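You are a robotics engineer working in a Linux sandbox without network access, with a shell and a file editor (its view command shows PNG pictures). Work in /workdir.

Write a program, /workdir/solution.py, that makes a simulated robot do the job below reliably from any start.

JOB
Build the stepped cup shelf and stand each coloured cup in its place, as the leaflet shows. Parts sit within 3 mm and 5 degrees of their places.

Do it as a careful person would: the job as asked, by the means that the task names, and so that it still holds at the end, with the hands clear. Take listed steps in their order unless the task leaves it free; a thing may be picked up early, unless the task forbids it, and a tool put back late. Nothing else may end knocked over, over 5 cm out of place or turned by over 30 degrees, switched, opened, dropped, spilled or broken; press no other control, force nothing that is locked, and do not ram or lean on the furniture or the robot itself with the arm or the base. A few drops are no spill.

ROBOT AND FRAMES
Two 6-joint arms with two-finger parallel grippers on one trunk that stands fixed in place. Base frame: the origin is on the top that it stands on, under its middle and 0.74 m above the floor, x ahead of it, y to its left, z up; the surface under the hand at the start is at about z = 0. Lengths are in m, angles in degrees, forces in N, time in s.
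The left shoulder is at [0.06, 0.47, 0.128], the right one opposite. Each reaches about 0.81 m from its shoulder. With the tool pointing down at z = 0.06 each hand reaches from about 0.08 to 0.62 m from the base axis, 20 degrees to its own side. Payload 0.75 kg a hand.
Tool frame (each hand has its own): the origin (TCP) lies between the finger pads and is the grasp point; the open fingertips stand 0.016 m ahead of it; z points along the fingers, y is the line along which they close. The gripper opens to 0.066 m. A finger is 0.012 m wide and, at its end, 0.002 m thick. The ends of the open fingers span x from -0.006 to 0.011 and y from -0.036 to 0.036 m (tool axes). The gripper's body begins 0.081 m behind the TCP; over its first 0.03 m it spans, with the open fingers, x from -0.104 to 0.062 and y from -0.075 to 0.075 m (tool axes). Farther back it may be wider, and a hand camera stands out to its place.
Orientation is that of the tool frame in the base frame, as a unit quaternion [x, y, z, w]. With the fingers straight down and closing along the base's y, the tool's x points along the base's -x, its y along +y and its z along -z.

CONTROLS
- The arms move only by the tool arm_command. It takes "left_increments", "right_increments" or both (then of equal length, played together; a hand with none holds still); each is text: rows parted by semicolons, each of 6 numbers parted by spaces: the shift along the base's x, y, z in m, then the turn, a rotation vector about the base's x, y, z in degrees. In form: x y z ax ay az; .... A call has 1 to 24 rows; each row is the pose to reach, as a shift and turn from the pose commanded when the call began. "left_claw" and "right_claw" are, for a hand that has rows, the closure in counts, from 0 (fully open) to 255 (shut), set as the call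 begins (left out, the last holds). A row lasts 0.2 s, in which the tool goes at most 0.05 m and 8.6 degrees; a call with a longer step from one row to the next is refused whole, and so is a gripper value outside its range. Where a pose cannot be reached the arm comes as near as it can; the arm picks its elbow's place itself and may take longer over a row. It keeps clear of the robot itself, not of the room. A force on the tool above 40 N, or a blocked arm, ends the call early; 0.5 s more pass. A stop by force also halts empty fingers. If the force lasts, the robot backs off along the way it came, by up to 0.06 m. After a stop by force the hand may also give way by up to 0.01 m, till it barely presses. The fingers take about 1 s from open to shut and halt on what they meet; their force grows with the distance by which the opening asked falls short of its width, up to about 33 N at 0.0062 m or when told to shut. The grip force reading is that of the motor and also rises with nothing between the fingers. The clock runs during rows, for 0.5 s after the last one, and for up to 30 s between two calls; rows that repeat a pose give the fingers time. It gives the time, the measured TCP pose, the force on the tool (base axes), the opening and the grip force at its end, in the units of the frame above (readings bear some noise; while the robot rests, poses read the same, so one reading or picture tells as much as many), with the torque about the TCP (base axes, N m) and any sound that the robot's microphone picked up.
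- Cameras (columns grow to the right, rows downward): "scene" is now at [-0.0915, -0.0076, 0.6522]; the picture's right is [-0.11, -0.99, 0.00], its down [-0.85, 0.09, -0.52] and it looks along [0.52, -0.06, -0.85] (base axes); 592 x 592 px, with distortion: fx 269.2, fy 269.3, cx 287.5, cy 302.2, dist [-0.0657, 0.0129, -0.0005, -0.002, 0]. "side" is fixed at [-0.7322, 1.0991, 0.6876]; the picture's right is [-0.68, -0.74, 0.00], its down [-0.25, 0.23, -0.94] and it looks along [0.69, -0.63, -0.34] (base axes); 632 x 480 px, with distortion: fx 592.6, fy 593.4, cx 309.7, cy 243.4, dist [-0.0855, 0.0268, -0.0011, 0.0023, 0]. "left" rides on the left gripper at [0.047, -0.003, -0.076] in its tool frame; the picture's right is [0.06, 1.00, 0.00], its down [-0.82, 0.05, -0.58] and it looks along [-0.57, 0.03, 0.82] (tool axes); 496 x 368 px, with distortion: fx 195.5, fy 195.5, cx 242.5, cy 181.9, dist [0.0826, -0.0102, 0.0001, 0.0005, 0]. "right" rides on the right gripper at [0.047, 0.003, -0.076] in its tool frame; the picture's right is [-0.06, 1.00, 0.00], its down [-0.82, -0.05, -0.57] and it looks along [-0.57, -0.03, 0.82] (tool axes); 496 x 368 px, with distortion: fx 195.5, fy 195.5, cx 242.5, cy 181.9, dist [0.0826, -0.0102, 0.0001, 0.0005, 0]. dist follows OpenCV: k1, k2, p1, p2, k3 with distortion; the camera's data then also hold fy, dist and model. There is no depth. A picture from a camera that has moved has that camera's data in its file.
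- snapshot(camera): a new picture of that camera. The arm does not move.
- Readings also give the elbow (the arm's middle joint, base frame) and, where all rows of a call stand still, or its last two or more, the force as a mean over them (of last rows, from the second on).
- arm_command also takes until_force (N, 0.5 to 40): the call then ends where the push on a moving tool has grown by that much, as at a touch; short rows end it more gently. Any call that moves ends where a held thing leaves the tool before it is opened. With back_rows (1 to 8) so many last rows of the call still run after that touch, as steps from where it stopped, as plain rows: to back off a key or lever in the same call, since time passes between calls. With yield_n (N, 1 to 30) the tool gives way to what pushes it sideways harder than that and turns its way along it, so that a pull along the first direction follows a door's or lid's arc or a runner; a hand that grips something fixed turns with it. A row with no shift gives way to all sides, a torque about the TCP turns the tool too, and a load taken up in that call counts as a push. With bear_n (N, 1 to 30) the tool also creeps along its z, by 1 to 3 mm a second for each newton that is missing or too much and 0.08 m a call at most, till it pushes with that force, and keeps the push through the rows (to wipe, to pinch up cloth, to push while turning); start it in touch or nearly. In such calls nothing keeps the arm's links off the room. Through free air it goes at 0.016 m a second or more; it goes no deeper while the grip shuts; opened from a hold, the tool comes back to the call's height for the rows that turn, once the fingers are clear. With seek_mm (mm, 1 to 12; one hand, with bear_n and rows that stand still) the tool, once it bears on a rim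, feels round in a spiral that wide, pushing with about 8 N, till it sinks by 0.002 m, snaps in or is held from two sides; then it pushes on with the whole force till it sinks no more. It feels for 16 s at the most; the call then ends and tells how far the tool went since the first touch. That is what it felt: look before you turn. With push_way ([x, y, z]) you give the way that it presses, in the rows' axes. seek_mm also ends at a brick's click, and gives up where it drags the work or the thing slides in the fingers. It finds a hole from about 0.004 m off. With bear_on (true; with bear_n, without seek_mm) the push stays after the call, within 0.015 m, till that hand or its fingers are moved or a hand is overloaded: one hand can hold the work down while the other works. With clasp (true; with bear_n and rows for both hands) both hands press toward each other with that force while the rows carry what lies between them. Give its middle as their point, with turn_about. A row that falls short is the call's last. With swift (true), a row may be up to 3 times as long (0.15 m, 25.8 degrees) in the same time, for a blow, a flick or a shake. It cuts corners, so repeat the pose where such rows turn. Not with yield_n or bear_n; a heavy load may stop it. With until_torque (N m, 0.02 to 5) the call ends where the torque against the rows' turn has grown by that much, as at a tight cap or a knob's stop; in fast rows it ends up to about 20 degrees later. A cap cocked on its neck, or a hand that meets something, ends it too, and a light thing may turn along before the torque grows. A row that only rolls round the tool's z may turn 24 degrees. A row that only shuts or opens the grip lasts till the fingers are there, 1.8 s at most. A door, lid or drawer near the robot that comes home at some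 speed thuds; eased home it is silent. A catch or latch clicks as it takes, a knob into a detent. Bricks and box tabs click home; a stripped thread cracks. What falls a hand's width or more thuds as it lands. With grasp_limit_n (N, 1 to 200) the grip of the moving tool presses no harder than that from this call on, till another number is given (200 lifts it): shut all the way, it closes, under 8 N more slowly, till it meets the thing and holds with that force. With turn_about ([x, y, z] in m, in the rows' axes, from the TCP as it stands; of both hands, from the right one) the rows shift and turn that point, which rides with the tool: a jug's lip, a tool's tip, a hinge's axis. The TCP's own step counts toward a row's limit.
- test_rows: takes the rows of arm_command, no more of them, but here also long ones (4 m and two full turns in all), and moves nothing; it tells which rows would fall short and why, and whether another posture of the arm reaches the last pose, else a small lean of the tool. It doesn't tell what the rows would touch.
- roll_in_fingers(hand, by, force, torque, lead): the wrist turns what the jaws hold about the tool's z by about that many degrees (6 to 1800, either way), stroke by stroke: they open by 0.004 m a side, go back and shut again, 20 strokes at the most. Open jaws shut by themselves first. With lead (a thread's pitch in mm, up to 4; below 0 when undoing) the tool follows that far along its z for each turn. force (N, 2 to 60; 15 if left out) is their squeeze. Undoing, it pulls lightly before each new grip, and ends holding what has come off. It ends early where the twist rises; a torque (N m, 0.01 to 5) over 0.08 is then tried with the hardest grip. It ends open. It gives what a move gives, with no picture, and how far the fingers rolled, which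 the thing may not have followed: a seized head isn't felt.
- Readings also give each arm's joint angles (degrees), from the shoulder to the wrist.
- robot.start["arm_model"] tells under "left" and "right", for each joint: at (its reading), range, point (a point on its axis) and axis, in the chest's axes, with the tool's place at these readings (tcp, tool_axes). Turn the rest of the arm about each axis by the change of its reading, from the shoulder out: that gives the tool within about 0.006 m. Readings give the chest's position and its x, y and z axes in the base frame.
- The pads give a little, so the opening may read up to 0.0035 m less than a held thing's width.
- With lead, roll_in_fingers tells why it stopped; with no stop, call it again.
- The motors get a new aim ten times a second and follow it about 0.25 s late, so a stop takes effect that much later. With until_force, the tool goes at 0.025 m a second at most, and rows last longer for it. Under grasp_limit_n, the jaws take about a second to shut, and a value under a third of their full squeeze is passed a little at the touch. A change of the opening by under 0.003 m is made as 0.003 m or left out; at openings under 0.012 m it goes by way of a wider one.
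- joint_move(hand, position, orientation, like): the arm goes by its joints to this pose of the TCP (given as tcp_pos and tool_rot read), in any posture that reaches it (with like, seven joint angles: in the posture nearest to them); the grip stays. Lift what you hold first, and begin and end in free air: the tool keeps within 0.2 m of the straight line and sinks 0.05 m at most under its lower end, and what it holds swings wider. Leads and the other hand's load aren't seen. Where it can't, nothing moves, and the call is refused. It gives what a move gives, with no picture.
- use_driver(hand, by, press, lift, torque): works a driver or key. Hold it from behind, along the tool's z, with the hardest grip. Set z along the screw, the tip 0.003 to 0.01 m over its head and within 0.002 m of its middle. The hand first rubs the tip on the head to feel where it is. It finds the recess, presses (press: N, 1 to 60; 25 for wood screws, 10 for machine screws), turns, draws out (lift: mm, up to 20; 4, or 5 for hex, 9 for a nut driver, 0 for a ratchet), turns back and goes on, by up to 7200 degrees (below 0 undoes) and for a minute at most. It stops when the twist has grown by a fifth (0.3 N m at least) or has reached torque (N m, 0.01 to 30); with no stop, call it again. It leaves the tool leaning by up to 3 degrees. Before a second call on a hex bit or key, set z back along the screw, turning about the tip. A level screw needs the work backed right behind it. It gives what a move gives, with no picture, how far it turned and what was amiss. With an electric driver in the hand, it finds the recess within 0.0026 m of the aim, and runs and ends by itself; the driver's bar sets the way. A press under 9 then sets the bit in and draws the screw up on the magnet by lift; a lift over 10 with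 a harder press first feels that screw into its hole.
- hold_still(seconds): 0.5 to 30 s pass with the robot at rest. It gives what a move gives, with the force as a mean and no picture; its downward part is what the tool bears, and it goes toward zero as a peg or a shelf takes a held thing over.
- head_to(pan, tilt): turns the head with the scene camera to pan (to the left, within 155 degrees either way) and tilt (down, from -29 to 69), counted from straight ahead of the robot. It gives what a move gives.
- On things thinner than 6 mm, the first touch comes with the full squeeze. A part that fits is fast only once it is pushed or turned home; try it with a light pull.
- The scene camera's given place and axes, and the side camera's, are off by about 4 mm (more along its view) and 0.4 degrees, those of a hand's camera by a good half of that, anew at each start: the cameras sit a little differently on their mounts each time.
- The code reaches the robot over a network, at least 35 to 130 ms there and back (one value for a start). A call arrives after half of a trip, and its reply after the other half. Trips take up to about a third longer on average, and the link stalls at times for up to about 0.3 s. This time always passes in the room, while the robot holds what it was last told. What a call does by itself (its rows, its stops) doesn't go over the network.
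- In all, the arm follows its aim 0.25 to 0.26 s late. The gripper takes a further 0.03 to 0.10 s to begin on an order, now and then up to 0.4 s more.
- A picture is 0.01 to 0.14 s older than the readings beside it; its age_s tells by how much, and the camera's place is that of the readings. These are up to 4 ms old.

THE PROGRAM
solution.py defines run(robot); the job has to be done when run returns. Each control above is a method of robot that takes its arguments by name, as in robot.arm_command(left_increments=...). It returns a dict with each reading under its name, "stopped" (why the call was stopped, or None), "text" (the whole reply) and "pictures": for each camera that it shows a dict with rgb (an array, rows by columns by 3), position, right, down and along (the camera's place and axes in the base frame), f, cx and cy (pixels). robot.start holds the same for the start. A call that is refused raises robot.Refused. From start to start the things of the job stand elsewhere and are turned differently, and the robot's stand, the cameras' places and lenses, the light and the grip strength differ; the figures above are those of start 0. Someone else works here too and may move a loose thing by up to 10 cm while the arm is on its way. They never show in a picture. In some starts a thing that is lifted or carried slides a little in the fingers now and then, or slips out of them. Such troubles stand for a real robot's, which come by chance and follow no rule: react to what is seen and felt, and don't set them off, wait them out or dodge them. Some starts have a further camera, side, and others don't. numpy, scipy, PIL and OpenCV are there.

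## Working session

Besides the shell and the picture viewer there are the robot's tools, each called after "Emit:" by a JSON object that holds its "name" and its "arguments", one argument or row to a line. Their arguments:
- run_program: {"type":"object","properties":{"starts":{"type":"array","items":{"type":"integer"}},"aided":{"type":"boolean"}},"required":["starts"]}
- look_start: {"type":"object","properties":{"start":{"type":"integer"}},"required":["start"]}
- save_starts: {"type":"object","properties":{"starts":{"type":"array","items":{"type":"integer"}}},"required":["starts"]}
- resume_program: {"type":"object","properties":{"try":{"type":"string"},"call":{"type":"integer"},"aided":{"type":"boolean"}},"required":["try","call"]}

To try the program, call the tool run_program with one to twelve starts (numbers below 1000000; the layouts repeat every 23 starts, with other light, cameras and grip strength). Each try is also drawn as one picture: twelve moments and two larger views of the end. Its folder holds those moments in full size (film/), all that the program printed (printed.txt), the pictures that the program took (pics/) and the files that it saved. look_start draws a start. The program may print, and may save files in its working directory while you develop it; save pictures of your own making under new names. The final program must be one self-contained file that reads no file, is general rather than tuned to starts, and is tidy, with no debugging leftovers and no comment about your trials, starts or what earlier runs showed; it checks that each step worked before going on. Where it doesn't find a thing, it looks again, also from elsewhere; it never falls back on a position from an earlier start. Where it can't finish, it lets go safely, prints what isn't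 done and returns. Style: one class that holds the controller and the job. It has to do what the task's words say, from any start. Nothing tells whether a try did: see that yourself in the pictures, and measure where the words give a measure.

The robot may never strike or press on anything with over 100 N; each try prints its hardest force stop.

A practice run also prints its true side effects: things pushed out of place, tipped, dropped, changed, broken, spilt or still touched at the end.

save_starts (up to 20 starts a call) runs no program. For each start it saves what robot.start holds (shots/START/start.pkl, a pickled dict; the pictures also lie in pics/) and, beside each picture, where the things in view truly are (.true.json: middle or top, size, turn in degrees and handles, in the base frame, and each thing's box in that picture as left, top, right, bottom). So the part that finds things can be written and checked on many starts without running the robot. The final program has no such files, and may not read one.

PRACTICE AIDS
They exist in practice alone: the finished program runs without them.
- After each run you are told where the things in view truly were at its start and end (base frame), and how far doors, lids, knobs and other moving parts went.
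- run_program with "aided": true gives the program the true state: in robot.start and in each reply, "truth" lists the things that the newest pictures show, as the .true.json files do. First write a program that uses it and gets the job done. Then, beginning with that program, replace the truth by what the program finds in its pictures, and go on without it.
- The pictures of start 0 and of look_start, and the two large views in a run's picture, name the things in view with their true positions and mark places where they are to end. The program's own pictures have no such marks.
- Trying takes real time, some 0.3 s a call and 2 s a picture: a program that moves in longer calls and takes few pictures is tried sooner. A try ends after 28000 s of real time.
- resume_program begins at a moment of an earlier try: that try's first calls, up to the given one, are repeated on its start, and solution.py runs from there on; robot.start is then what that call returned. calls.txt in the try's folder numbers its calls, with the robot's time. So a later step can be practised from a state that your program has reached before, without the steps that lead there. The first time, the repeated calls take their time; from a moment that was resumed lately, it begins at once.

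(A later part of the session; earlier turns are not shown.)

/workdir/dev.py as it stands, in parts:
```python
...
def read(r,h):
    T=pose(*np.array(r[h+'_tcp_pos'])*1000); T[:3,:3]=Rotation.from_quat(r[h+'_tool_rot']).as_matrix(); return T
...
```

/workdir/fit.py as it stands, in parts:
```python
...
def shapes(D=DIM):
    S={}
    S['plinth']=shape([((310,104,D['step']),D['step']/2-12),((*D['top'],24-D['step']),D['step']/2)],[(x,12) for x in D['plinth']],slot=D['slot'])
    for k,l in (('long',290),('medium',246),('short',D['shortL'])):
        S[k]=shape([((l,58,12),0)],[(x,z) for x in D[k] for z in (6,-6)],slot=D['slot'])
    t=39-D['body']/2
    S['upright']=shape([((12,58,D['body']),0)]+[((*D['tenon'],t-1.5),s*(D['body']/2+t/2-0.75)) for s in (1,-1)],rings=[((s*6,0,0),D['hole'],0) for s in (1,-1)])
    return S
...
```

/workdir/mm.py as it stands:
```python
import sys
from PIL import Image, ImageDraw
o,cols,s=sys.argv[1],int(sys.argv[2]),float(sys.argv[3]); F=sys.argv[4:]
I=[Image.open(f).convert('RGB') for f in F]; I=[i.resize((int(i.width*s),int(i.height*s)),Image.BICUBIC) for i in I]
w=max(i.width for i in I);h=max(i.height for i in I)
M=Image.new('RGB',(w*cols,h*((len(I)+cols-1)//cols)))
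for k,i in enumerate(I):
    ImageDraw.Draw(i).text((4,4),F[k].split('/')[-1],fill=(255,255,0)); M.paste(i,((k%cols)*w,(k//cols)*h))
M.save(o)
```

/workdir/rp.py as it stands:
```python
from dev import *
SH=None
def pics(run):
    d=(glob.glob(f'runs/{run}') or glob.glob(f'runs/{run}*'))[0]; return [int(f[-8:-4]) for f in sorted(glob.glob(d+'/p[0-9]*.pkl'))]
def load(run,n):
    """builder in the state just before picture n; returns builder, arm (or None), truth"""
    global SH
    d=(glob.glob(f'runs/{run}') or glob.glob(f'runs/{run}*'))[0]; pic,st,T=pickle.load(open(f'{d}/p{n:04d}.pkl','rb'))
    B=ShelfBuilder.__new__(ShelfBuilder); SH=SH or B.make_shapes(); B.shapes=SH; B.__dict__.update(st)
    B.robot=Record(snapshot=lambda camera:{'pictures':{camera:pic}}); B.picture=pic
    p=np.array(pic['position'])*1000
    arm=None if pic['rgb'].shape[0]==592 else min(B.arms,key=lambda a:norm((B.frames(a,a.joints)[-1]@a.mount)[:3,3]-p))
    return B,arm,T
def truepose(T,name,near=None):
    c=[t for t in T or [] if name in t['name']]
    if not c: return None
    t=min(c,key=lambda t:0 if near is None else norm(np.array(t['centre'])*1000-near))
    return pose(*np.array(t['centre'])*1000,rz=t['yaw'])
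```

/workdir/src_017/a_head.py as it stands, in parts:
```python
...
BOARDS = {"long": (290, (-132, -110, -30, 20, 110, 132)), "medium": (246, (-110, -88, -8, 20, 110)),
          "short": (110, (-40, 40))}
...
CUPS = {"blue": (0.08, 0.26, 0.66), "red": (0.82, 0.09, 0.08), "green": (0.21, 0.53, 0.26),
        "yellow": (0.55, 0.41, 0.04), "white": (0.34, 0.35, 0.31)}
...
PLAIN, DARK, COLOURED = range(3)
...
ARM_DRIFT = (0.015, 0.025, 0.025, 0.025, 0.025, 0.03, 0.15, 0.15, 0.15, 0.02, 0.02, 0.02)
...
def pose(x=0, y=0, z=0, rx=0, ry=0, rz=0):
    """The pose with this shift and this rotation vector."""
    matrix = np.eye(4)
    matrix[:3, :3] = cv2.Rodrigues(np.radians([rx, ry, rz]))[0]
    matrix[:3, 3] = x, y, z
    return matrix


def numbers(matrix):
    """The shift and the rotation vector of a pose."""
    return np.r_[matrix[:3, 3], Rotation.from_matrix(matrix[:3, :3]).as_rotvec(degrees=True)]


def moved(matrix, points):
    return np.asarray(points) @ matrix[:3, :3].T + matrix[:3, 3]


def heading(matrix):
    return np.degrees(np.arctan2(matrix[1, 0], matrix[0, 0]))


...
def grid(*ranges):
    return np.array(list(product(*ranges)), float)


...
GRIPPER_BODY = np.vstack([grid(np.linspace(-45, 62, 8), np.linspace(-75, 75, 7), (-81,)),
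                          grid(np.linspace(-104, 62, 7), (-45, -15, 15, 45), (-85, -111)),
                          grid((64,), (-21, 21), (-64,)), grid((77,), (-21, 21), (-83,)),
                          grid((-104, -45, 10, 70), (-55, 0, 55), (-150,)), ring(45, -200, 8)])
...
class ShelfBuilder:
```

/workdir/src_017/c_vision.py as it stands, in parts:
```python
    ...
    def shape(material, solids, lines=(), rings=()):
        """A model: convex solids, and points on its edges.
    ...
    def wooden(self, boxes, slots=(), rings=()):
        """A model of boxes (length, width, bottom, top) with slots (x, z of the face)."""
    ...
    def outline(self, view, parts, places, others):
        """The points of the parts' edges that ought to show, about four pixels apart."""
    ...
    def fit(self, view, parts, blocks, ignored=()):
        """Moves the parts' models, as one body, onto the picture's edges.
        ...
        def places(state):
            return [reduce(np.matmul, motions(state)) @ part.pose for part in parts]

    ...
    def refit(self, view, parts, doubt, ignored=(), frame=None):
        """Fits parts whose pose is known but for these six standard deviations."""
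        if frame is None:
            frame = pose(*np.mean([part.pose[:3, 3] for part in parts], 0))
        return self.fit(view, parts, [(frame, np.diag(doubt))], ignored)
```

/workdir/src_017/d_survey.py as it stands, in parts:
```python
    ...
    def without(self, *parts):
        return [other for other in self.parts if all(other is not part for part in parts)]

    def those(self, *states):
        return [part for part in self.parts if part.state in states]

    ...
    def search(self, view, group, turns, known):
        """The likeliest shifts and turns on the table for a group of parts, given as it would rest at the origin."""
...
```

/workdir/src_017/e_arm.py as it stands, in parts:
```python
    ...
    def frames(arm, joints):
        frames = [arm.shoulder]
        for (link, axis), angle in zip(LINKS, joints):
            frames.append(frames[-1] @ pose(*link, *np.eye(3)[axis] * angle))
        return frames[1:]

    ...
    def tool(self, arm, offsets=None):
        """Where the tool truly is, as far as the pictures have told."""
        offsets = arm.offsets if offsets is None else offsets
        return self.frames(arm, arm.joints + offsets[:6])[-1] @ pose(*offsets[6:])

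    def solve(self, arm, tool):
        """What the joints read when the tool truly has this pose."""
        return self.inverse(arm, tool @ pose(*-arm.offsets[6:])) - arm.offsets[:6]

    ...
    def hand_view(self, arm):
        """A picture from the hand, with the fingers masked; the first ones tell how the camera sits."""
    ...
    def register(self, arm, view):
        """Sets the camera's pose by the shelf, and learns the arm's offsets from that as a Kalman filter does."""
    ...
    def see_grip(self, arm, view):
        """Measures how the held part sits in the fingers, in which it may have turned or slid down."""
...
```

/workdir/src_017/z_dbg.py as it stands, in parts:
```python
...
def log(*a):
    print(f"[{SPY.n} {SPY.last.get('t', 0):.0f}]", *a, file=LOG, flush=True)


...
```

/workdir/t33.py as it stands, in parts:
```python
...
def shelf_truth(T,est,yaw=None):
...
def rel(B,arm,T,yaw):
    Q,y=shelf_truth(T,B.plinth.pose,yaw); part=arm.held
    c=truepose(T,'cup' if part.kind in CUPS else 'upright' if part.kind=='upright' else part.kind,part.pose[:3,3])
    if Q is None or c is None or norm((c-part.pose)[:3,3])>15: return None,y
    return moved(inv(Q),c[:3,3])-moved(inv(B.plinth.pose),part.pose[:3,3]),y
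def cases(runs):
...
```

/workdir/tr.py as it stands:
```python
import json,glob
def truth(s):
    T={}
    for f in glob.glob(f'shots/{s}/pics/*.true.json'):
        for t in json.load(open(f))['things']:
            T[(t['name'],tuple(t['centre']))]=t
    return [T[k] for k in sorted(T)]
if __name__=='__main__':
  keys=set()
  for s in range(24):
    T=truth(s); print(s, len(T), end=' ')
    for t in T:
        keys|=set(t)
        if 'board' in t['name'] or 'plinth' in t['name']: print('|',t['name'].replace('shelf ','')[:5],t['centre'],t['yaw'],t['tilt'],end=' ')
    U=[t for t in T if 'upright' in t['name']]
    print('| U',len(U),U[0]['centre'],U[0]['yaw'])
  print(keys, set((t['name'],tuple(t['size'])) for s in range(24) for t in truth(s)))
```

View /workdir/v/a.jpg

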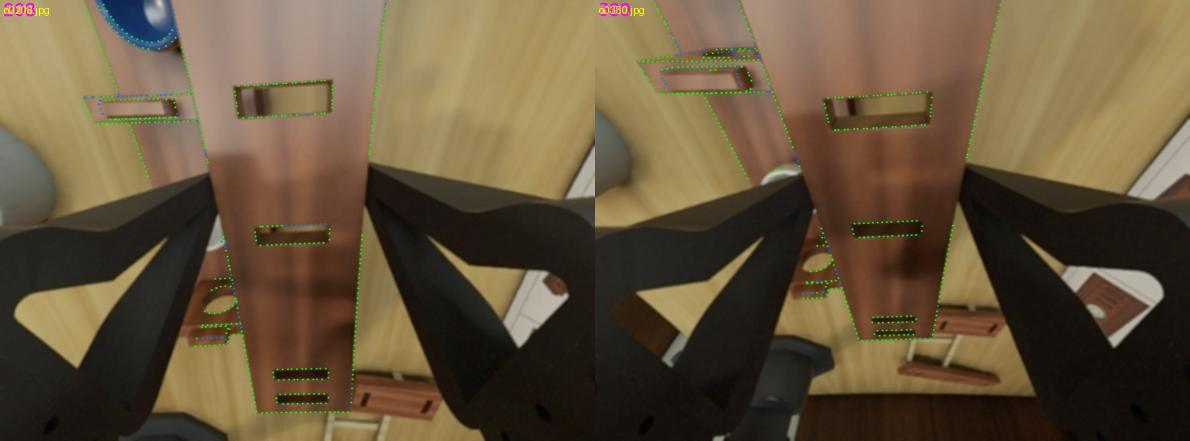

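```bash
cd /workdir && cat > t36.py <<'E'
from t33 import *
R=[]
for run,n,kind,k,yaw in cases(sys.argv[1]):
    if k or kind not in BOARDS: continue
    row=[]
    for mode in (0,1,2):
        B,arm,T=load(run,n)
        view=B.hand_view(arm); B.see_grip(arm,view)
        if mode==2:
            own=np.arange(12)+12*(arm is B.arms[1]); B.covariance[own,own]+=(8*np.array(ARM_DRIFT))**2
        if mode: B.register(arm,view)
        arm.held.pose=B.tool(arm)@arm.grip
        e,_=rel(B,arm,T,yaw)
        if e is None: break
        t=truepose(T,kind); dy=(heading(t)-yaw-heading(inv(B.plinth.pose)@arm.held.pose)+90)%180-90
        row.append(np.r_[e,dy])
    else:
        R.append(row)
        if np.abs(np.array(row)[:,:2]).max()>1.3: print(run,n,kind,*row)
R=np.array(R); print(len(R),'rms',np.sqrt((R**2).mean(0)).round(2).tolist())
E
export OMP_NUM_THREADS=1 OPENBLAS_NUM_THREADS=1; time python3 t36.py 01[78]
```

```text
017_start0 378 medium [1.4 0.5 0.8 0.4] [1.0 0.3 0.6 0.5] [ 0.7  0.9 -0.8  0.5]
017_start6 391 medium [-1.1 -0.9  0.3 -0.4] [-1.1 -0.9  0.2 -0.4] [-1.3 -0.6  0.2 -0.3]
017_start9 358 long [-0.1 -1.5 -1.9  0.5] [-0.2 -1.6 -2.0  0.5] [-0.3 -1.7 -2.1  0.6]
017_start9 208 long [ 0.2 -1.4  0.2  0.5] [-0.2 -1.4  0.3  0.6] [-0.5 -1.8 -0.1  0.7]
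018_start12 359 medium [ 0.1  1.5 -0.2 -0.5] [ 0.1  1.5 -0.0 -0.5] [-0.3  1.8  0.8 -0.5]
018_start13 476 medium [ 0.9 -0.4 -1.2 -0.2] [ 1.2 -0.4 -0.9 -0.2] [ 1.4 -0.6 -0.9 -0.2]
018_start15 269 long [-0.4  0.3 -1.2  0.2] [-0.6  0.7 -1.3  0.2] [ 0.5  1.5 -0.0  0.1]
018_start16 177 long [-0.3  1.8 -0.7  0.2] [-0.5  1.7 -0.6  0.2] [-0.7  1.7  0.1  0.2]
018_start18 309 medium [-1.0 -0.4  1.2  0.6] [-1.3 -0.3  1.2  0.5] [-1.5 -0.2  1.2  0.5]
018_start20 467 medium [-0.6  1.4 -0.2 -0.2] [-0.9  1.3 -0.2 -0.2] [-0.9  1.3 -0.4 -0.2]
018_start20 251 long [-2.2  3.1  1.8 -0.2] [-2.2  3.1  1.8 -0.2] [-1.5  0.8 -0.8 -0.1]
34 rms [[0.76, 0.91, 0.98, 0.39], [0.71, 0.9, 0.91, 0.39], [0.67, 0.86, 0.81, 0.39]]
real	0m20.695s
user	0m20.130s
sys	0m0.302s
```

```bash
cd /workdir && cat > t34.py <<'E'
"""extract per picture: joints, tool pose in the plinth frame with information, true held position; t34.py RUN…"""
from rp import *
from t33 import shelf_truth,cases
for d in [d for r in sys.argv[1:] for d in sorted(glob.glob(f'runs/{r}'))]:
    out=[]; puts={n:(kind,k,yaw) for run,n,kind,k,yaw in cases(d[5:]) if run==d[5:]}
    first=min(int(l[1:].split()[0]) for l in open(d+'/log.txt') if '===== build_in' in l)
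    for n in pics(d[5:]+'/'):
        if n<=first: continue
        B,arm,T=load(d[5:],n)
        if arm is None or not T: continue
        m=dict(n=n,arm=int(arm is B.arms[1]),P=None,true=None)
        if not out: m['init']=([a.offsets.copy() for a in B.arms],B.covariance.copy(),B.plinth.pose.copy())
        view=B.hand_view(arm)
        if norm((B.plinth.pose-view.eye)[:2,3])>380 and out: continue
        if arm.held: B.see_grip(arm,view)
        tool=B.tool(arm); shelf=B.those('built'); root=np.diag([3,3,3,1.,1.,1.])
        r=B.fit(view,shelf,[(tool,root)])
        m.update(q=arm.joints,grip=arm.grip,load=arm.held and arm.held.kind,built=len(shelf))
        if r.count>40 and r.match>0.28:
            # undo the pull of the prior
            S=inv(r.spread); I=S-np.eye(6); x=np.linalg.solve(I+1e-2*np.eye(6),S@r.state)
            m.update(P=inv(tool@pose(*root@x)@inv(tool)@B.plinth.pose)@tool,info=inv(root)@I@inv(root),match=r.match,count=r.count)
        if n in puts and puts[n][1]==0:
            kind,k,yaw=puts[n]; Q,y=shelf_truth(T,B.plinth.pose,yaw)
            c=truepose(T,'cup' if kind in CUPS else kind,arm.held.pose[:3,3])
            if Q is not None and c is not None and norm((c-arm.held.pose)[:3,3])<15: m['true']=inv(Q)@c
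        out.append(m)
    pickle.dump(out,open(f'v/m_{d[5:]}.pkl','wb')); print(d,len(out),end=' ',flush=True)
E
cat > t37.py <<'E'
from dev import *
np.set_printoptions(precision=2,suppress=True,linewidth=200)
D=[pickle.load(open(f,'rb')) for f in sorted(glob.glob('v/m_*.pkl'))]
ARMS=[Record(shoulder=pose(60,470*s,128)) for s in (1,-1)]
def tool(a,q,o): return ShelfBuilder.frames(ARMS[a],q+o[:6])[-1]@pose(*o[6:])
def run(drift=1,post=0,floor=(0,0),gain=1,shelf=1):
    E={}
    for M in D:
        off,C,P=M[0]['init']; off=[o.copy() for o in off]; C=C.copy(); last=[None,None]
        for m in M:
            a=m['arm']; own=np.arange(12)+12*a
            if m['P'] is not None:
                t=tool(a,m['q'],off[a]); f=lambda t,P:numbers(inv(m['P'])@inv(P)@t)
                if 'H' not in m:
                    H=np.zeros((6,27)); e=f(t,P)
                    H[:,own]=np.transpose([f(tool(a,m['q'],off[a]+c*.1),P)-e for c in np.eye(12)])*10
                    H[:,24:]=np.transpose([f(t,pose(x,y)@P@pose(rz=z))-e for x,y,z in np.eye(3)*.1])*10; m['H']=H
                H=m['H']; far=0 if last[a] is None else min(norm(m['q']-last[a])/90,1.5); last[a]=m['q']
                C[own,own]+=np.array(ARM_DRIFT)**2*(drift**2+post**2*far); C[24:,24:]+=np.diag([.1,.1,.03])**2*shelf**2
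                R=inv(m['info']*gain+1e-3*np.eye(6))+np.diag([floor[0]]*3+[floor[1]]*3)**2
                K=C@H.T@inv(H@C@H.T+R); x=-K@f(t,P); C=C-K@H@C
                off[0]+=x[:12]; off[1]+=x[12:24]; P=pose(*x[24:26])@P@pose(rz=x[26])
            if m['true'] is not None:
                est=inv(P)@tool(a,m['q'],off[a])@m['grip']
                k='cup' if m['load'] in CUPS else 'up' if m['load']=='upright' else 'board'
                E.setdefault(k,[]).append(np.r_[(m['true']-est)[:3,3],(heading(m['true'])-heading(est)+90)%180-90 if k=='board' else 0])
    return ' '.join(f'{k} {np.sqrt(np.mean(np.square(v),0))[:4 if k=="board" else 3]}' for k,v in sorted(E.items()))
if __name__=='__main__':
  for kw in eval(sys.argv[1]): print(kw,run(**kw),flush=True)
E
export OMP_NUM_THREADS=1 OPENBLAS_NUM_THREADS=1; (timeout 500 python3 t34.py '017_start[0134]' 017_start6 017_start10 017_start11 018_start12 > v/l1 2>&1 &  timeout 500 python3 t34.py '018_start1[34568]' '018_start2*' > v/l2 2>&1; wait); cat v/l1 v/l2; echo; python3 t37.py "[{},dict(drift=.3),dict(drift=3),dict(drift=8),dict(post=3),dict(post=8),dict(gain=3),dict(gain=.3),dict(floor=(.3,.1)),dict(floor=(.6,.2)),dict(floor=(.3,.1),post=3),dict(shelf=.2),dict(shelf=3)]"
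```

```text
runs/017_start0 55 runs/017_start1 54 runs/017_start3 60 runs/017_start4 60 runs/017_start6 52 runs/017_start10 65 runs/017_start11 60 runs/018_start12 60 runs/018_start13 72 runs/018_start14 59 runs/018_start15 51 runs/018_start16 49 runs/018_start18 47 runs/018_start20 66 runs/018_start21 52 runs/018_start22 62 
{} board [0.55 0.61 0.79 0.37] cup [0.69 0.64 0.76] up [0.98 0.62 0.85]
{'drift': 0.3} board [0.54 0.65 0.77 0.37] cup [0.69 0.66 0.75] up [0.96 0.64 0.88]
{'drift': 3} board [0.61 0.66 0.77 0.37] cup [0.71 0.64 0.78] up [1.04 0.62 0.89]
{'drift': 8} board [0.69 0.79 0.86 0.37] cup [0.72 0.64 0.81] up [1.06 0.63 1.02]
{'post': 3} board [0.58 0.61 0.76 0.37] cup [0.7  0.65 0.77] up [1.02 0.61 0.87]
{'post': 8} board [0.62 0.69 0.74 0.37] cup [0.72 0.65 0.8 ] up [1.04 0.61 0.95]
{'gain': 3} board [0.59 0.6  0.77 0.38] cup [0.7  0.63 0.77] up [1.02 0.61 0.86]
{'gain': 0.3} board [0.55 0.67 0.82 0.36] cup [0.69 0.66 0.76] up [0.94 0.64 0.89]
{'floor': (0.3, 0.1)} board [0.56 0.61 0.74 0.37] cup [0.69 0.64 0.77] up [0.97 0.61 0.84]
{'floor': (0.6, 0.2)} board [0.6  0.63 0.74 0.36] cup [0.7  0.65 0.8 ] up [0.98 0.63 0.82]
{'floor': (0.3, 0.1), 'post': 3} board [0.57 0.61 0.74 0.37] cup [0.7  0.64 0.77] up [1.01 0.6  0.86]
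{'shelf': 0.2} board [0.55 0.62 0.8  0.37] cup [0.69 0.64 0.75] up [0.97 0.62 0.85]
{'shelf': 3} board [0.58 0.61 0.77 0.37] cup [0.71 0.64 0.76] up [1.01 0.61 0.85]
```

```bash
cd /workdir && python3 - <<'E'
from rp import *
np.set_printoptions(precision=0,suppress=True,linewidth=200)
rows=[]
for d in sorted(glob.glob('runs/01[678]*')):
    f=sorted(glob.glob(d+'/s[0-9]*.pkl'))[-1]; st=pickle.load(open(f,'rb'))[0]
    for k,v in st.get('permits',{}).items():
        arm=st['arms'][k[0]=='right']; q=np.array(k[1:]); F=ShelfBuilder.frames(arm,q); S=arm.shoulder[:3,3]
        body=moved(F[5],GRIPPER_BODY)
        rows.append((v,d[5:],k[0][0],q,norm(F[5][:2,3]-S[:2]),F[5][2,3],norm(body[:,:2]-S[:2],axis=1).min(),norm(F[4][:2,3]-S[:2])))
print(len(rows))
rows.sort(key=lambda r:r[4])
for r in rows[:34]: print(int(r[0]),*r[1:4],'tcp r %.0f z %.0f body r %.0f wrist r %.0f'%r[4:])
print([ (int(r[0]),round(r[4])) for r in rows[34:] if not r[0]])
E
```

```text
Traceback (most recent call last):
  File "<stdin>", line 5, in <module>
IndexError: list index out of range
```

```bash
cd /workdir && ls runs/018_start20 | sed -E 's/[0-9]+//' | sort | uniq -c; python3 - <<'E'
from rp import *
np.set_printoptions(precision=0,suppress=True,linewidth=200)
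rows=[]
for d in sorted(glob.glob('runs/01[678]*')):
    f=sorted(glob.glob(d+'/p[0-9]*.pkl'))
    if not f: continue
    st=pickle.load(open(f[-1],'rb'))[1]
    for k,v in st.get('permits',{}).items():
        arm=st['arms'][k[0]=='right']; q=np.array(k[1:]); F=ShelfBuilder.frames(arm,q); S=arm.shoulder[:3,3]
        body=moved(F[5],GRIPPER_BODY)
        rows.append((v,d[5:],k[0][0],q,norm(F[5][:2,3]-S[:2]),F[5][2,3],norm(body[:,:2]-S[:2],axis=1).min(),norm(F[4][:2,3]-S[:2])))
print(len(rows))
rows.sort(key=lambda r:r[4])
for r in rows[:34]: print(int(r[0]),*r[1:4],'tcp r %.0f z %.0f body r %.0f wrist r %.0f'%r[4:])
print([ (int(r[0]),round(r[4])) for r in rows[34:] if not r[0]])
E
```

```text
      1 calls.pkl
      1 calls.txt
      1 film
      1 film.png
      1 log.txt
     90 o.jpg
     90 p.pkl
      1 pics
      1 printed.txt
     29 s.pkl
      1 solution.py
244
0 017_start1 r [ -28.   -6.  156.   38.   60. -150.] tcp r 153 z 18 body r 75 wrist r 178
0 017_start3 l [ -26.  -16.  151.    9.   55. -153.] tcp r 156 z 25 body r 65 wrist r 187
0 018_start21 l [  21.  -16.  150.    5.   56. -151.] tcp r 157 z 28 body r 65 wrist r 190
0 018_start19 l [ 11.  -6. 148. -23.  62. 145.] tcp r 158 z 22 body r 92 wrist r 213
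0 017_start1 r [-20. -12. 156.  33.  54.  42.] tcp r 158 z 16 body r 82 wrist r 172
1 017_start3 l [ -27.  -16.  151.    9.   54. -154.] tcp r 159 z 25 body r 65 wrist r 187
0 017_start3 l [ -27.  -16.  151.    9.   54. -155.] tcp r 159 z 25 body r 64 wrist r 187
1 018_start19 l [ -27.  -16.  151.    9.   54. -155.] tcp r 159 z 25 body r 64 wrist r 187
1 017_start3 l [-19. -22. 155.   2.  48.  -6.] tcp r 159 z 24 body r 84 wrist r 162
1 017_start3 l [-72. -22. 155.   2.  48.   1.] tcp r 159 z 24 body r 84 wrist r 162
1 018_start21 l [ 27. -22. 154.  -3.  50.  10.] tcp r 159 z 28 body r 84 wrist r 166
1 018_start21 l [ 28. -22. 154.  -3.  50.  -4.] tcp r 159 z 28 body r 83 wrist r 166
0 017_start1 r [ -19.  -14.  156.   33.   54. -137.] tcp r 161 z 21 body r 83 wrist r 170
0 017_start1 r [  3. -21. 156.  12.  46.  81.] tcp r 162 z 20 body r 85 wrist r 160
0 017_start1 r [  5. -21. 156.  12.  46. -97.] tcp r 162 z 20 body r 84 wrist r 160
0 017_start1 r [ -9. -18. 156.  24.  49.  60.] tcp r 162 z 19 body r 85 wrist r 165
1 017_start3 l [-21. -22. 155.   2.  47. -23.] tcp r 162 z 24 body r 81 wrist r 162
0 018_start19 l [-21. -22. 155.   3.  47.  35.] tcp r 163 z 24 body r 70 wrist r 162
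1 018_start19 l [ 17.   2. 144. -26.  68. 152.] tcp r 163 z 22 body r 106 wrist r 238
0 017_start1 r [  -7.  -19.  156.   24.   49. -119.] tcp r 164 z 22 body r 86 wrist r 163
1 018_start20 l [ -67.  -13.  148.    1.   56. -148.] tcp r 165 z 25 body r 74 wrist r 203
0 017_start1 r [ 16. -20. 154.  -2.  47. 102.] tcp r 166 z 22 body r 90 wrist r 169
1 017_start3 l [-72. -22. 154.   2.  48.   0.] tcp r 166 z 28 body r 90 wrist r 166
0 018_start19 l [ -32.  -10.  148.   18.   58. -151.] tcp r 167 z 24 body r 92 wrist r 207
0 018_start19 l [-17. -21. 154.   2.  47.  85.] tcp r 168 z 25 body r 93 wrist r 167
0 018_start19 l [ -23.  -15.  150.   10.   53. -151.] tcp r 168 z 25 body r 73 wrist r 192
0 017_start1 r [ 29. -16. 152. -13.  50. -57.] tcp r 168 z 21 body r 91 wrist r 183
1 017_start0 l [ -73.  -13.  148.    4.   55. -152.] tcp r 169 z 25 body r 75 wrist r 203
0 017_start1 r [ 18. -20. 154.  -1.  46. -76.] tcp r 169 z 22 body r 90 wrist r 169
0 017_start1 r [ 27. -17. 152. -13.  50. 121.] tcp r 170 z 24 body r 93 wrist r 181
1 018_start20 l [ -68.  -13.  147.    1.   56. -148.] tcp r 172 z 29 body r 79 wrist r 206
1 017_start0 l [ -72.  -13.  148.    4.   54. -152.] tcp r 172 z 25 body r 77 wrist r 203
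1 018_start16 l [-32. -20. 153.   1.  47. -16.] tcp r 173 z 26 body r 93 wrist r 173
1 018_start16 l [-32. -20. 153.   1.  47.  -1.] tcp r 173 z 26 body r 98 wrist r 173
[(0, 174), (0, 177), (0, 192)]
```

```bash
cd /workdir && cat > t38.py <<'E'
"""what happens to a cup between the last settle, the opening and the lift (truth, tool axes)"""
import re
from rp import *
np.set_printoptions(precision=2,suppress=True,linewidth=200)
A=[]
for d in sorted(glob.glob(f'runs/{sys.argv[1]}*')):
    if not glob.glob(d+'/calls.pkl'): continue
    C={c[0]:c for c in pickle.load(open(d+'/calls.pkl','rb'))}; cur=None
    for l in open(d+'/log.txt'):
        m=re.search(r'\] PUT (\w+) $',l)
        if m: cur=m[1] if m[1] in CUPS else None
        elif cur and '  claw' in l:
            n=int(l[1:].split()[0]); cur=None
            h='left' if 'left_claw' in C[n][2] else 'right'; r=C[n-1][3]
            p=np.array(r[h+'_tcp_pos'])*1000; R=Rotation.from_quat(r[h+'_tool_rot']).as_matrix()
            y=R[:,1]*(1,1,0); y/=norm(y); x=np.cross(y,(0,0,-1)); F=np.array([x,y,(0,0,1)])
            get=lambda k:min((t for t in C[k][3]['truth'] if 'cup' in t['name']),key=lambda t:norm(np.array(t['centre'])*1000-p))
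            a,b,c=[np.array(get(k)['centre'])*1000 for k in (n-1,n,n+1)]
            if norm(a-p)>25: continue
            A.append(np.r_[F@(b-a),F@(c-b),get(n-1)['tilt'],np.degrees(np.arcsin(-R[2,0]*0+norm(R[:2,2]))),r[h+'_width']*1000,F@(np.array(C[n][3][h+'_tcp_pos'])*1000-p)])
A=np.array(A); print(len(A)); print('mean',A.mean(0)); print('sd  ',A.std(0))
for lo,hi in((0,1),(1,2),(2,3),(3,20)):
    k=(A[:,6]>=lo)&(A[:,6]<hi); print('tilt',lo,k.sum(),A[k,:3].mean(0),A[k,:3].std(0))
for lo,hi in((-9,-2.5),(-2.5,-1.5),(-1.5,-.5),(-.5,3)):
    k=(A[:,2]>=lo)&(A[:,2]<hi); print('drop',lo,k.sum(),A[k,:3].mean(0),A[k,:3].std(0),A[k,6].mean())
E
python3 t38.py 01[78]
```

```text
103
mean [-0.05 -0.   -1.9   0.    0.    0.    0.41  4.61 38.02 -0.04  0.07 -0.  ]
sd   [0.42 0.38 0.94 0.   0.   0.   0.66 3.77 0.79 0.5  0.56 0.6 ]
tilt 0 67 [-0.1  -0.   -1.84] [0.41 0.39 0.92]
tilt 1 33 [ 0.02 -0.03 -1.91] [0.39 0.35 0.87]
tilt 2 1 [-0.73  0.68 -4.  ] [0. 0. 0.]
tilt 3 2 [ 0.78  0.12 -3.  ] [0.09 0.61 1.  ]
drop -9 23 [-0.07  0.1  -3.17] [0.39 0.3  0.38] 0.6086956521739131
drop -2.5 53 [-0.09 -0.05 -2.  ] [0.4  0.38 0.  ] 0.37735849056603776
drop -1.5 17 [ 0.02 -0.06 -1.  ] [0.55 0.47 0.  ] 0.29411764705882354
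drop -0.5 10 [0.09 0.12 0.  ] [0.3 0.3 0. ] 0.3
```

```bash
cd /workdir && python3 - <<'E'
s=open('t37.py').read()
s=s.replace("K=C@H.T@inv(H@C@H.T+R);","e=f(t,P); d2=e@inv(H@C@H.T+R)@e; CH.append((d2,m['n'],m['match'],m['count'],m['load']))\n                if d2>gate: C[own,own]+=np.array(ARM_DRIFT)**2*ga**2; C[24:,24:]+=np.diag([1,1,.3])**2*gs**2\n                K=C@H.T@inv(H@C@H.T+R);").replace("shelf=1):","shelf=1,gate=1e9,ga=0,gs=0):").replace("def tool(","CH=[]\ndef tool(")
s+="  print(np.percentile([c[0] for c in CH],[25,50,75,90,95,98,99,100]))\n"
open('t37.py','w').write(s)
E
export OMP_NUM_THREADS=1 OPENBLAS_NUM_THREADS=1; python3 t37.py "[{}]"; python3 t37.py "[dict(gate=g,ga=a,gs=s) for g in (40,100) for a,s in ((4,0),(4,1),(0,1),(4,2))]"
```

```text
{} board [0.55 0.61 0.79 0.37] cup [0.69 0.64 0.76] up [0.98 0.62 0.85]
[ 2.04  3.76  7.14 12.93 18.24 25.07 28.83 64.18]
{'gate': 40, 'ga': 4, 'gs': 0} board [0.56 0.62 0.83 0.37] cup [0.69 0.64 0.76] up [0.98 0.62 0.85]
{'gate': 40, 'ga': 4, 'gs': 1} board [0.55 0.62 0.8  0.37] cup [0.69 0.64 0.76] up [0.98 0.62 0.85]
{'gate': 40, 'ga': 0, 'gs': 1} board [0.55 0.62 0.78 0.37] cup [0.69 0.64 0.76] up [0.97 0.61 0.85]
{'gate': 40, 'ga': 4, 'gs': 2} board [0.55 0.62 0.8  0.37] cup [0.69 0.64 0.76] up [0.98 0.62 0.85]
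{'gate': 100, 'ga': 4, 'gs': 0} board [0.55 0.61 0.79 0.37] cup [0.69 0.64 0.76] up [0.98 0.62 0.85]
{'gate': 100, 'ga': 4, 'gs': 1} board [0.55 0.61 0.79 0.37] cup [0.69 0.64 0.76] up [0.98 0.62 0.85]
{'gate': 100, 'ga': 0, 'gs': 1} board [0.55 0.61 0.79 0.37] cup [0.69 0.64 0.76] up [0.98 0.62 0.85]
{'gate': 100, 'ga': 4, 'gs': 2} board [0.55 0.61 0.79 0.37] cup [0.69 0.64 0.76] up [0.98 0.62 0.85]
[ 2.04  3.76  7.21 13.04 18.25 25.17 29.87 64.18]
```

```bash
cd /workdir && python3 - <<'E'
s=open('t37.py').read()
s=s.replace("                E.setdefault(k,","                tt=inv(P)@tool(a,m['q'],off[a]); y=tt[:3,1]*(1,1,0); y/=norm(y); F=np.array([np.cross(y,(0,0,-1)),y,(0,0,1)]); TF.append((k,a,m['built'],np.degrees(np.arcsin(F[0]@tt[:3,2])),*F@(m['true']-est)[:3,3],id(M)))\n                E.setdefault(k,").replace("CH=[]","CH=[];TF=[]")
open('t37.py','w').write(s)
E
python3 - <<'E'
import sys; sys.argv=['x']
from t37 import *
run()
for k in('up','cup','board'):
  for a in(0,1):
    A=np.array([t[2:] for t in TF if t[0]==k and t[1]==a])
    if len(A)>3: print(k,a,len(A),'lean',A[:,1].mean().round(),A[:,2:5].mean(0),A[:,2:5].std(0),'within-run sd',np.sqrt(np.mean([A[A[:,5]==i,2:5].var(0,ddof=1) for i in set(A[:,5]) if (A[:,5]==i).sum()>1],0)))
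A=np.array([t[2:] for t in TF if t[0]=='up'])
for b in sorted(set(A[:,0])): k=A[:,0]==b; print(b,k.sum(),A[k,1:5].mean(0),A[k,1:5].std(0))
E
```

```text
up 0 128 lean -13.0 [0.8  0.2  0.29] [0.56 0.59 0.8 ] within-run sd [0.51 0.51 0.78]
cup 0 81 lean -3.0 [ 0.01  0.03 -0.22] [0.86 0.49 0.78] within-run sd [0.82 0.42 0.74]
cup 1 20 lean -4.0 [ 0.11  0.24 -0.08] [0.51 0.45 0.46] within-run sd [0.41 0.25 0.44]
board 1 30 lean -3.0 [ 0.26 -0.03  0.24] [0.51 0.61 0.74] within-run sd [0.53 0.75 0.79]
1.0 16 [-10.29   0.42   0.45   0.32] [2.52 0.78 0.56 0.95]
2.0 16 [-10.     0.86   0.38   0.64] [0.28 0.41 0.65 0.88]
3.0 16 [-16.21   0.86   0.05   0.51] [6.07 0.39 0.7  0.7 ]
7.0 16 [-12.56   0.73   0.22   0.33] [4.33 0.55 0.63 0.87]
8.0 16 [-11.82   1.01   0.07   0.42] [5.23 0.41 0.48 0.62]
9.0 16 [-17.34   0.61   0.26  -0.5 ] [4.46 0.58 0.42 0.57]
13.0 16 [-13.01   0.86  -0.     0.21] [4.76 0.53 0.59 0.71]
14.0 16 [-9.91  1.02  0.13  0.39] [0.27 0.47 0.43 0.43]
```

```bash
cd /workdir && cat > t39.py <<'E'
"""zoomed overlay of the held part: t39.py out run:n …"""
from rp import *
ims=[]
for a in sys.argv[2:]:
    run,n=a.split(':'); B,arm,T=load(run,int(n)); view=B.hand_view(arm); B.see_grip(arm,view)
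    e=B.outline(view,[arm.held],[arm.held.pose],B.without(arm.held)); S=5
    im=cv2.resize((255*(np.float32(B.picture['rgb'])/255)**.6).astype(np.uint8),None,fx=S,fy=S,interpolation=cv2.INTER_CUBIC)
    for p in e.pixels: cv2.circle(im,tuple((((p+.5)*S-.5)*4).round().astype(int)),5,(0,255,0),-1,cv2.LINE_AA,2)
    c=(e.pixels.min(0)+e.pixels.max(0))/2*S; x,y=np.maximum(c-(400,400),0).astype(int); ims.append(im[y:y+800,x:x+800,::-1])
cv2.imwrite(sys.argv[1],np.hstack(ims))
E
grep -A8 "PUT upright $" runs/018_start16/log.txt | grep "fit upright 1" | cut -d' ' -f1 | uniq | tr '\n' ' '; python3 t39.py v/a.jpg 018_start16:$(grep -A8 "PUT upright $" runs/018_start16/log.txt | grep "fit upright 1" | cut -d' ' -f1 | uniq | sed -n 2p | tr -d '[') 018_start12:$(grep -A8 "PUT upright $" runs/018_start12/log.txt | grep "fit upright 1" | cut -d' ' -f1 | uniq | sed -n 3p | tr -d '[')
```

```text
[74 [92 [111 [204 [225 [245 [329 [347 
```

View /workdir/v/a.jpg

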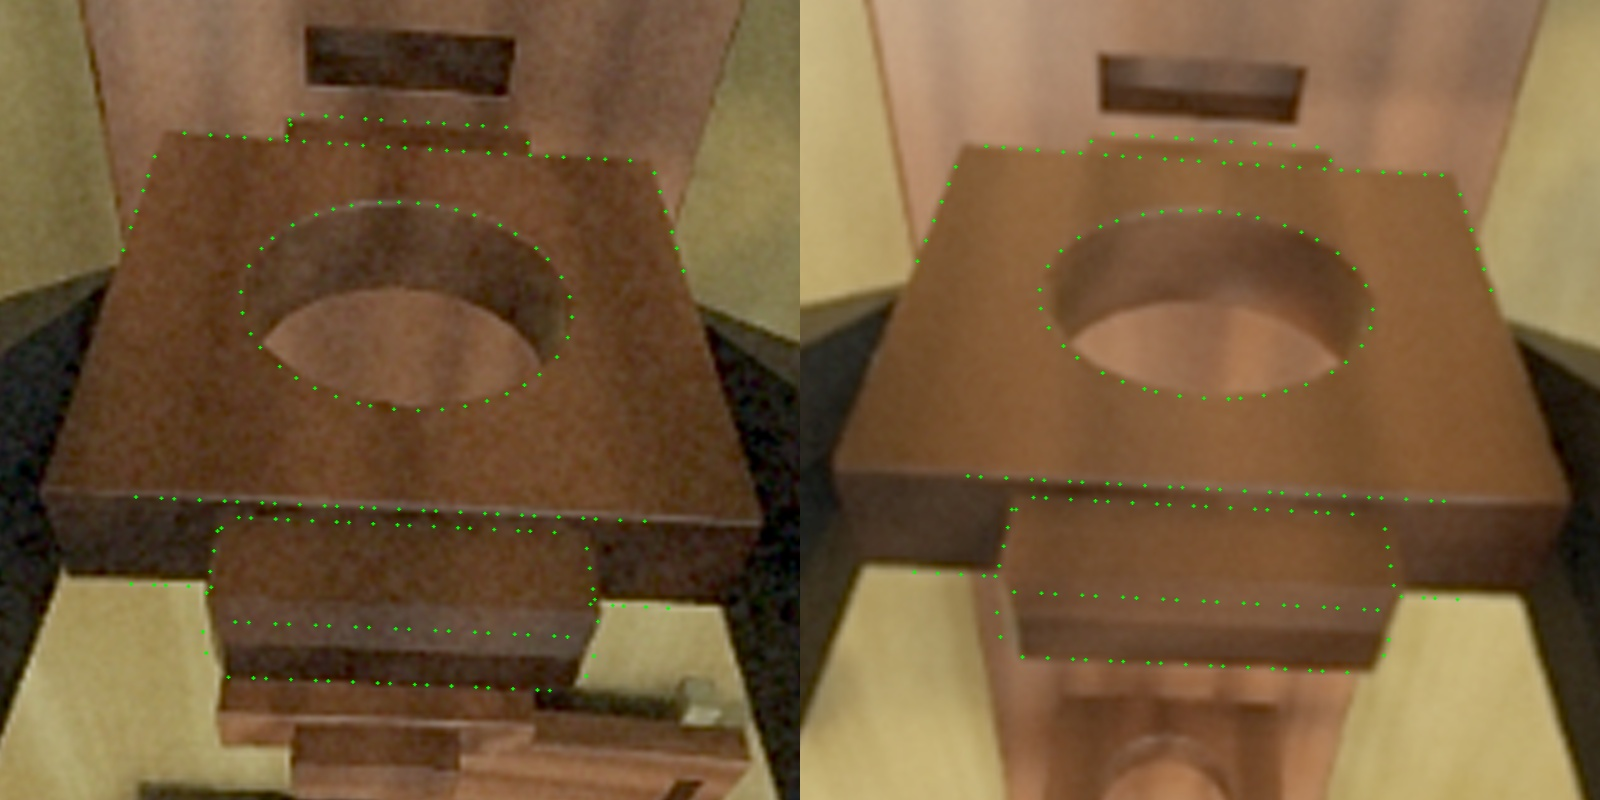

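```bash
cd /workdir && cat > t40.py <<'E'
"""fit the upright's dimensions on pictures of held uprights"""
from t33 import *
def make(B,p):
    t,w,hb,tt,tw,h1,h2,d,r=p
    body=grid((-t,t),(-w,w),(-hb,hb)); solids=[body]; lines=[]
    def box(c): return [(c[i],c[i|b],PLAIN) for i in range(8) for b in(1,2,4) if not i&b]
    lines+=box(body)
    for s in(1,-1):
        c=grid((-tt,tt),(-tw,tw),(s*hb,s*h1)); top=grid((-tt+d,tt-d),(-tw+d,tw-d),(s*h2,))
        lines+=box(c)+[(top[i],top[j],PLAIN) for i,j in((0,1),(1,3),(3,2),(2,0))]; solids.append(np.vstack([c,top]))
    return B.shape('wood',solids,[l for l in lines if norm(l[1]-l[0])>3],[(pose(x,ry=90),r,PLAIN,None) for x in(-t,t)])
if __name__=='__main__':
  V=[]
  for run,n,kind,k,yaw in list(cases('018_start[12][0268]'))[::3]:
    if kind!='upright' or k: continue
    B,arm,T=load(run,n); view=B.hand_view(arm); B.see_grip(arm,view); V.append((B,arm,view))
  print(len(V))
  def score(p):
    sh=make(V[0][0],p); tot=0
    for B,arm,view in V:
        B.shapes['upright']=sh; r=B.refit(view,[arm.held],(1,.5,1,.5,1,.5)); tot+=r.score/r.count
    return tot/len(V)
  p=np.array([6,29,28,4,15,36,39,2,16.5])
  for rnd in range(2):
    for i,name in enumerate('t w hb tt tw h1 h2 d r'.split()):
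        if i in(1,): continue
        xs=np.array([-.8,-.4,0,.4,.8])*(1 if name in('h1','h2','d') else .5); sc=[score(p+x*np.eye(9)[i]) for x in xs]
        p[i]+=xs[np.argmax(sc)]; print(name,'%.2f'%p[i],np.round(np.array(sc)*1000),flush=True)
E
export OMP_NUM_THREADS=1 OPENBLAS_NUM_THREADS=1; time python3 t40.py
```

```text
14
t 5.60 [455.0 454.0 449.0 435.0 422.0]
hb 28.20 [437.0 450.0 455.0 456.0 445.0]
tt 4.40 [433.0 443.0 456.0 467.0 472.0]
tw 15.20 [460.0 465.0 472.0 473.0 471.0]
h1 36.40 [448.0 458.0 473.0 477.0 461.0]
h2 39.40 [400.0 432.0 477.0 495.0 479.0]
d 2.00 [460.0 485.0 495.0 470.0 445.0]
r 16.10 [516.0 506.0 495.0 481.0 466.0]
t 5.60 [489.0 507.0 516.0 513.0 500.0]
hb 28.20 [492.0 511.0 516.0 513.0 503.0]
tt 4.40 [492.0 510.0 516.0 509.0 496.0]
tw 15.20 [508.0 514.0 516.0 510.0 503.0]
h1 36.40 [490.0 507.0 516.0 511.0 489.0]
h2 39.40 [458.0 502.0 516.0 494.0 449.0]
d 2.00 [481.0 505.0 516.0 494.0 469.0]
r 16.10 [510.0 514.0 516.0 506.0 495.0]
real	1m1.113s
user	1m0.754s
sys	0m0.180s
```

```bash
cd /workdir && cat > t41.py <<'E'
from t40 import *
import re
V=[]
for run in ('018_start12','018_start16','018_start20','017_start3','018_start14','017_start11'):
    L=open(f'runs/{run}/log.txt').read()
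    for n in [int(x) for x in re.findall(r'\[(\d+) \d+\] SITS upright True',L)][int(sys.argv[1])::4]:
        B,arm,T=load(run,n); view=B.hand_view(arm); B.register(arm,view)
        part=min([p for p in B.parts if p.kind=='upright'],key=lambda p:norm(p.pose[:3,3]-B.tool(arm)[:3,3]))
        r=B.refit(view,[part],(2,2,3,2,2,2)); part.pose=r.places[0]; V.append((B,part,view))
    for _,n,kind,k,yaw in [c for c in cases(run) if c[2]=='upright' and c[3]==0 and c[0]==run][int(sys.argv[1])::4]:
        B,arm,T=load(run,n); view=B.hand_view(arm); B.see_grip(arm,view); V.append((B,arm.held,view))
print(len(V))
def score(p):
    sh=make(V[0][0],p); tot=0
    for B,part,view in V:
        B.shapes['upright']=sh; r=B.refit(view,[part],(1,.5,1,.5,1,.5)); tot+=r.score/r.count
    return tot/len(V)
p=np.array([5.8,29,28.1,4.2,15.1,36.2,39.2,2,16.1])
for rnd in range(4):
    for i,name in enumerate('t w hb tt tw h1 h2 d r'.split()):
        if i in(1,): continue
        xs=np.array([-.3,0,.3]); a,b,c=[score(p+x*np.eye(9)[i]) for x in xs]
        p[i]+=np.clip(.3*(c-a)/2/max(2*b-a-c,.004),-.3,.3)
    print(p.round(2).tolist(),b,flush=True)
E
export OMP_NUM_THREADS=1 OPENBLAS_NUM_THREADS=1; (timeout 560 python3 t41.py 0 > v/l1 2>&1 &  timeout 560 python3 t41.py 1 > v/l2 2>&1; wait); cat v/l1 v/l2
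```

```text
24
[5.76, 29.0, 28.31, 4.45, 15.18, 36.5, 39.37, 1.95, 16.07] 0.47127830069027815
[5.81, 29.0, 28.29, 4.43, 15.23, 36.57, 39.38, 1.9, 16.1] 0.47130580345414547
[5.8, 29.0, 28.32, 4.42, 15.18, 36.56, 39.4, 1.91, 16.03] 0.4689549208257498
[5.76, 29.0, 28.33, 4.41, 15.24, 36.56, 39.41, 1.9, 16.05] 0.4707521876766149
24
[5.7, 29.0, 28.28, 4.4, 15.12, 36.39, 39.31, 1.95, 15.97] 0.46692230783971267
[5.67, 29.0, 28.29, 4.37, 15.08, 36.52, 39.32, 1.88, 16.0] 0.46793322921542035
[5.67, 29.0, 28.33, 4.34, 15.08, 36.5, 39.31, 1.89, 15.99] 0.46810480065851473
[5.63, 29.0, 28.33, 4.33, 15.07, 36.51, 39.34, 1.89, 15.98] 0.46911838133710626
```

```bash
cd /workdir && python3 - <<'E'
s=open('t37.py').read()
s=s.replace("TF.append(","m['tt']=tt; TF.append(")
open('t37.py','w').write(s)
E
cat > t42.py <<'E'
"""bias of the held part's estimate for candidate shapes"""
from t40 import *
import t37
t37.run(); np.set_printoptions(precision=2)
def views(kinds,step=1):
    for f,M in zip(sorted(glob.glob('v/m_*.pkl')),t37.D):
        for m in [m for m in M if m['true'] is not None and m['load'] in kinds][::step]:
            B,arm,T=load(f[4:-4],m['n']); yield B,arm,B.hand_view(arm),m
def err(arm,m):
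    tt=m['tt']; y=tt[:3,1]*(1,1,0); y/=norm(y); F=np.array([np.cross(y,(0,0,-1)),y,(0,0,1)]); est=tt@arm.grip
    return np.r_[F@(m['true']-est)[:3,3],np.degrees(F@est[:3,2])[:2]]
if __name__=='__main__':
  C=[(6,29,28,4,15,36,39,2,16),(5.7,28.8,28,4.3,15,36.2,39,1.9,16),(5.7,29,28.3,4.35,15.1,36.5,39.35,1.9,16),(5.7,28.7,27.9,4.3,14.9,36,38.9,1.9,15.9)]
  E=[]; S=None
  for B,arm,view,m in views(['upright'],2):
    S=S or [B.shapes['upright']]+[make(B,p) for p in C]; g=arm.grip; row=[]
    for sh in S:
        B.shapes['upright']=sh; arm.grip=g; B.see_grip(arm,view); row.append(err(arm,m))
    E.append(row)
  for i in range(len(S)): print(np.mean(E,0)[i],np.std(E,0)[i])
E
export OMP_NUM_THREADS=1 OPENBLAS_NUM_THREADS=1; time python3 t42.py
```

```text
[ 0.79  0.14  0.36 -0.90 -0.11] [0.59 0.62 0.76 1.01 0.33]
[ 0.67  0.08  0.23 -1.05  0.00] [0.58 0.61 0.77 0.55 0.34]
[ 0.13  0.10 -0.22 -0.69 -0.02] [0.58 0.62 0.73 0.57 0.34]
[ 0.55  0.08  0.36 -0.62 -0.03] [0.59 0.62 0.73 0.57 0.34]
[-0.05  0.10 -0.46 -0.71 -0.02] [0.58 0.61 0.73 0.56 0.34]
real	1m21.282s
user	1m21.012s
sys	0m0.159s
```

```bash
cd /workdir && cat > t43.py <<'E'
from t42 import *
R={}
for B,arm,view,m in views(list(CUPS)):
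    g=arm.grip; tool=B.tool(arm); row=[err(arm,m)[:4]]; part=arm.held
    for doubt in ((4,.8,5,1,1.5,1),(4,.8,.7,1,1.5,1),(4,.8,5,.3,.3,1),(.5,.5,.5,.5,.5,1)):
        r=B.refit(view,[Record(kind=part.kind,pose=tool@g)],doubt,[part],tool@pose(z=8)); arm.grip=inv(tool)@r.places[0]; row.append(err(arm,m)[:4])
    R.setdefault(part.kind,[]).append(row)
for k,v in R.items(): print(k,len(v),'prior',np.mean(v,0)[0],np.std(v,0)[0],'fit',np.mean(v,0)[1],np.std(v,0)[1])
A=np.vstack(list(R.values()))
for i in range(5): print(A[:,i].mean(0),A[:,i].std(0))
print(np.corrcoef(A[:,1].T))
E
cat > t44.py <<'E'
from t42 import *
E=[]
for B,arm,view,m in views(['long','medium']):
    g=arm.grip; row=[]; L,sl=BOARDS[arm.held.kind]
    for w,h in ((58,6),(57.6,6),(57.6,5.8),(57.3,6)):
        B.shapes[arm.held.kind]=B.wooden([(L,w,-h,h)],list(product(sl,(-6,6)))); arm.grip=g; B.see_grip(arm,view); r=B.refit(view,[arm.held],(1,.5,1,.5,1,.5)); row.append(np.r_[err(arm,m),r.score/r.count])
    E.append(row)
for i in range(4): print(np.mean(E,0)[i],np.std(E,0)[i])
E
export OMP_NUM_THREADS=1 OPENBLAS_NUM_THREADS=1; (timeout 560 python3 t43.py > v/l1 2>&1 &  timeout 560 python3 t44.py > v/l2 2>&1; wait); cat v/l1 v/l2
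```

```text
blue 19 prior [0.10 0.36 0.94 0.00] [0.88 0.45 1.50 0.22] fit [-0.07  0.24 -0.19  0.10] [0.86 0.45 0.73 0.36]
green 18 prior [ 0.16 -0.04  0.37 -0.20] [1.00 0.51 0.71 0.34] fit [-0.27 -0.11 -0.36 -0.08] [0.48 0.46 0.51 0.40]
yellow 20 prior [ 0.16  0.03  0.05 -0.02] [1.05 0.38 0.59 0.20] fit [-0.02 -0.00 -0.36 -0.07] [0.68 0.37 0.66 0.29]
red 19 prior [ 0.36  0.08  0.45 -0.08] [1.09 0.49 0.85 0.21] fit [ 0.13  0.06 -0.23 -0.08] [1.10 0.51 0.86 0.21]
white 25 prior [ 0.08  0.21 -0.07 -0.05] [1.24 0.53 1.13 0.37] fit [ 0.27  0.15  0.08 -0.17] [0.69 0.55 0.73 0.39]
[ 0.17  0.14  0.32 -0.07] [1.07 0.50 1.08 0.29]
[ 0.03  0.07 -0.20 -0.07] [0.80 0.49 0.73 0.35]
[0.43 0.08 0.19 0.21] [0.99 0.49 0.96 0.58]
[-0.00  0.06 -0.22 -0.07] [0.90 0.50 0.82 0.29]
[ 0.26  0.11  0.18 -0.04] [0.85 0.50 1.03 0.35]
[[ 1.00 -0.14  0.69 -0.22]
 [-0.14  1.00 -0.15  0.08]
 [ 0.69 -0.15  1.00 -0.22]
 [-0.22  0.08 -0.22  1.00]]
[ 0.24 -0.06  0.17 -0.25 -0.01  0.67] [0.50 0.61 0.77 0.33 0.35 0.04]
[-0.02 -0.08 -0.25 -0.39 -0.00  0.67] [0.53 0.61 0.75 0.33 0.35 0.04]
[-0.12 -0.09 -0.41 -0.42  0.00  0.67] [0.55 0.61 0.74 0.33 0.36 0.04]
[-0.21 -0.10 -0.56 -0.50  0.01  0.67] [0.56 0.60 0.73 0.32 0.36 0.04]
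```

```bash
cd /workdir && cat > t43.py <<'E'
from t42 import *
R=[]
for f,M in zip(sorted(glob.glob('v/m_*.pkl')),t37.D):
    for m in M:
        if m['true'] is not None and m['load'] in CUPS:
            R.append((err(Record(grip=m['grip']),m)[:4],f[4:-4],m['n'],m['load'],m['arm']))
R.sort(key=lambda r:-abs(r[0][0]))
for r in R[:10]: print(*r)
print(np.std([r[0] for r in R[5:]],0))
open('v/l1','w').write(' '.join(f'{r[1]}:{r[2]}' for r in R[:2]))
E
export OMP_NUM_THREADS=1 OPENBLAS_NUM_THREADS=1; python3 t43.py; python3 t39.py v/a.jpg $(cat v/l1); python3 mm.py v/b.jpg 1 0.7 v/a.jpg
```

```text
[ 3.60 -0.15  2.25 -0.30] 017_start3 452 red 0
[-2.70  0.88 -1.92  1.09] 017_start1 254 blue 0
[ 2.30 -0.28  2.74 -0.23] 018_start14 181 white 0
[-1.57 -0.12 -1.36 -0.38] 018_start13 381 yellow 0
[ 1.53 -0.17  0.27  0.11] 017_start1 515 red 0
[-1.38  0.44 -0.85 -0.44] 017_start1 390 green 0
[ 1.28 -0.33  0.84 -0.28] 018_start20 543 red 0
[-1.23 -0.15 -0.76  0.34] 017_start4 234 blue 0
[ 1.22  0.33  0.67 -0.10] 017_start6 366 yellow 0
[ 1.17 -0.73  0.40  0.03] 017_start1 234 white 1
[0.61 0.49 0.60 0.33]
```

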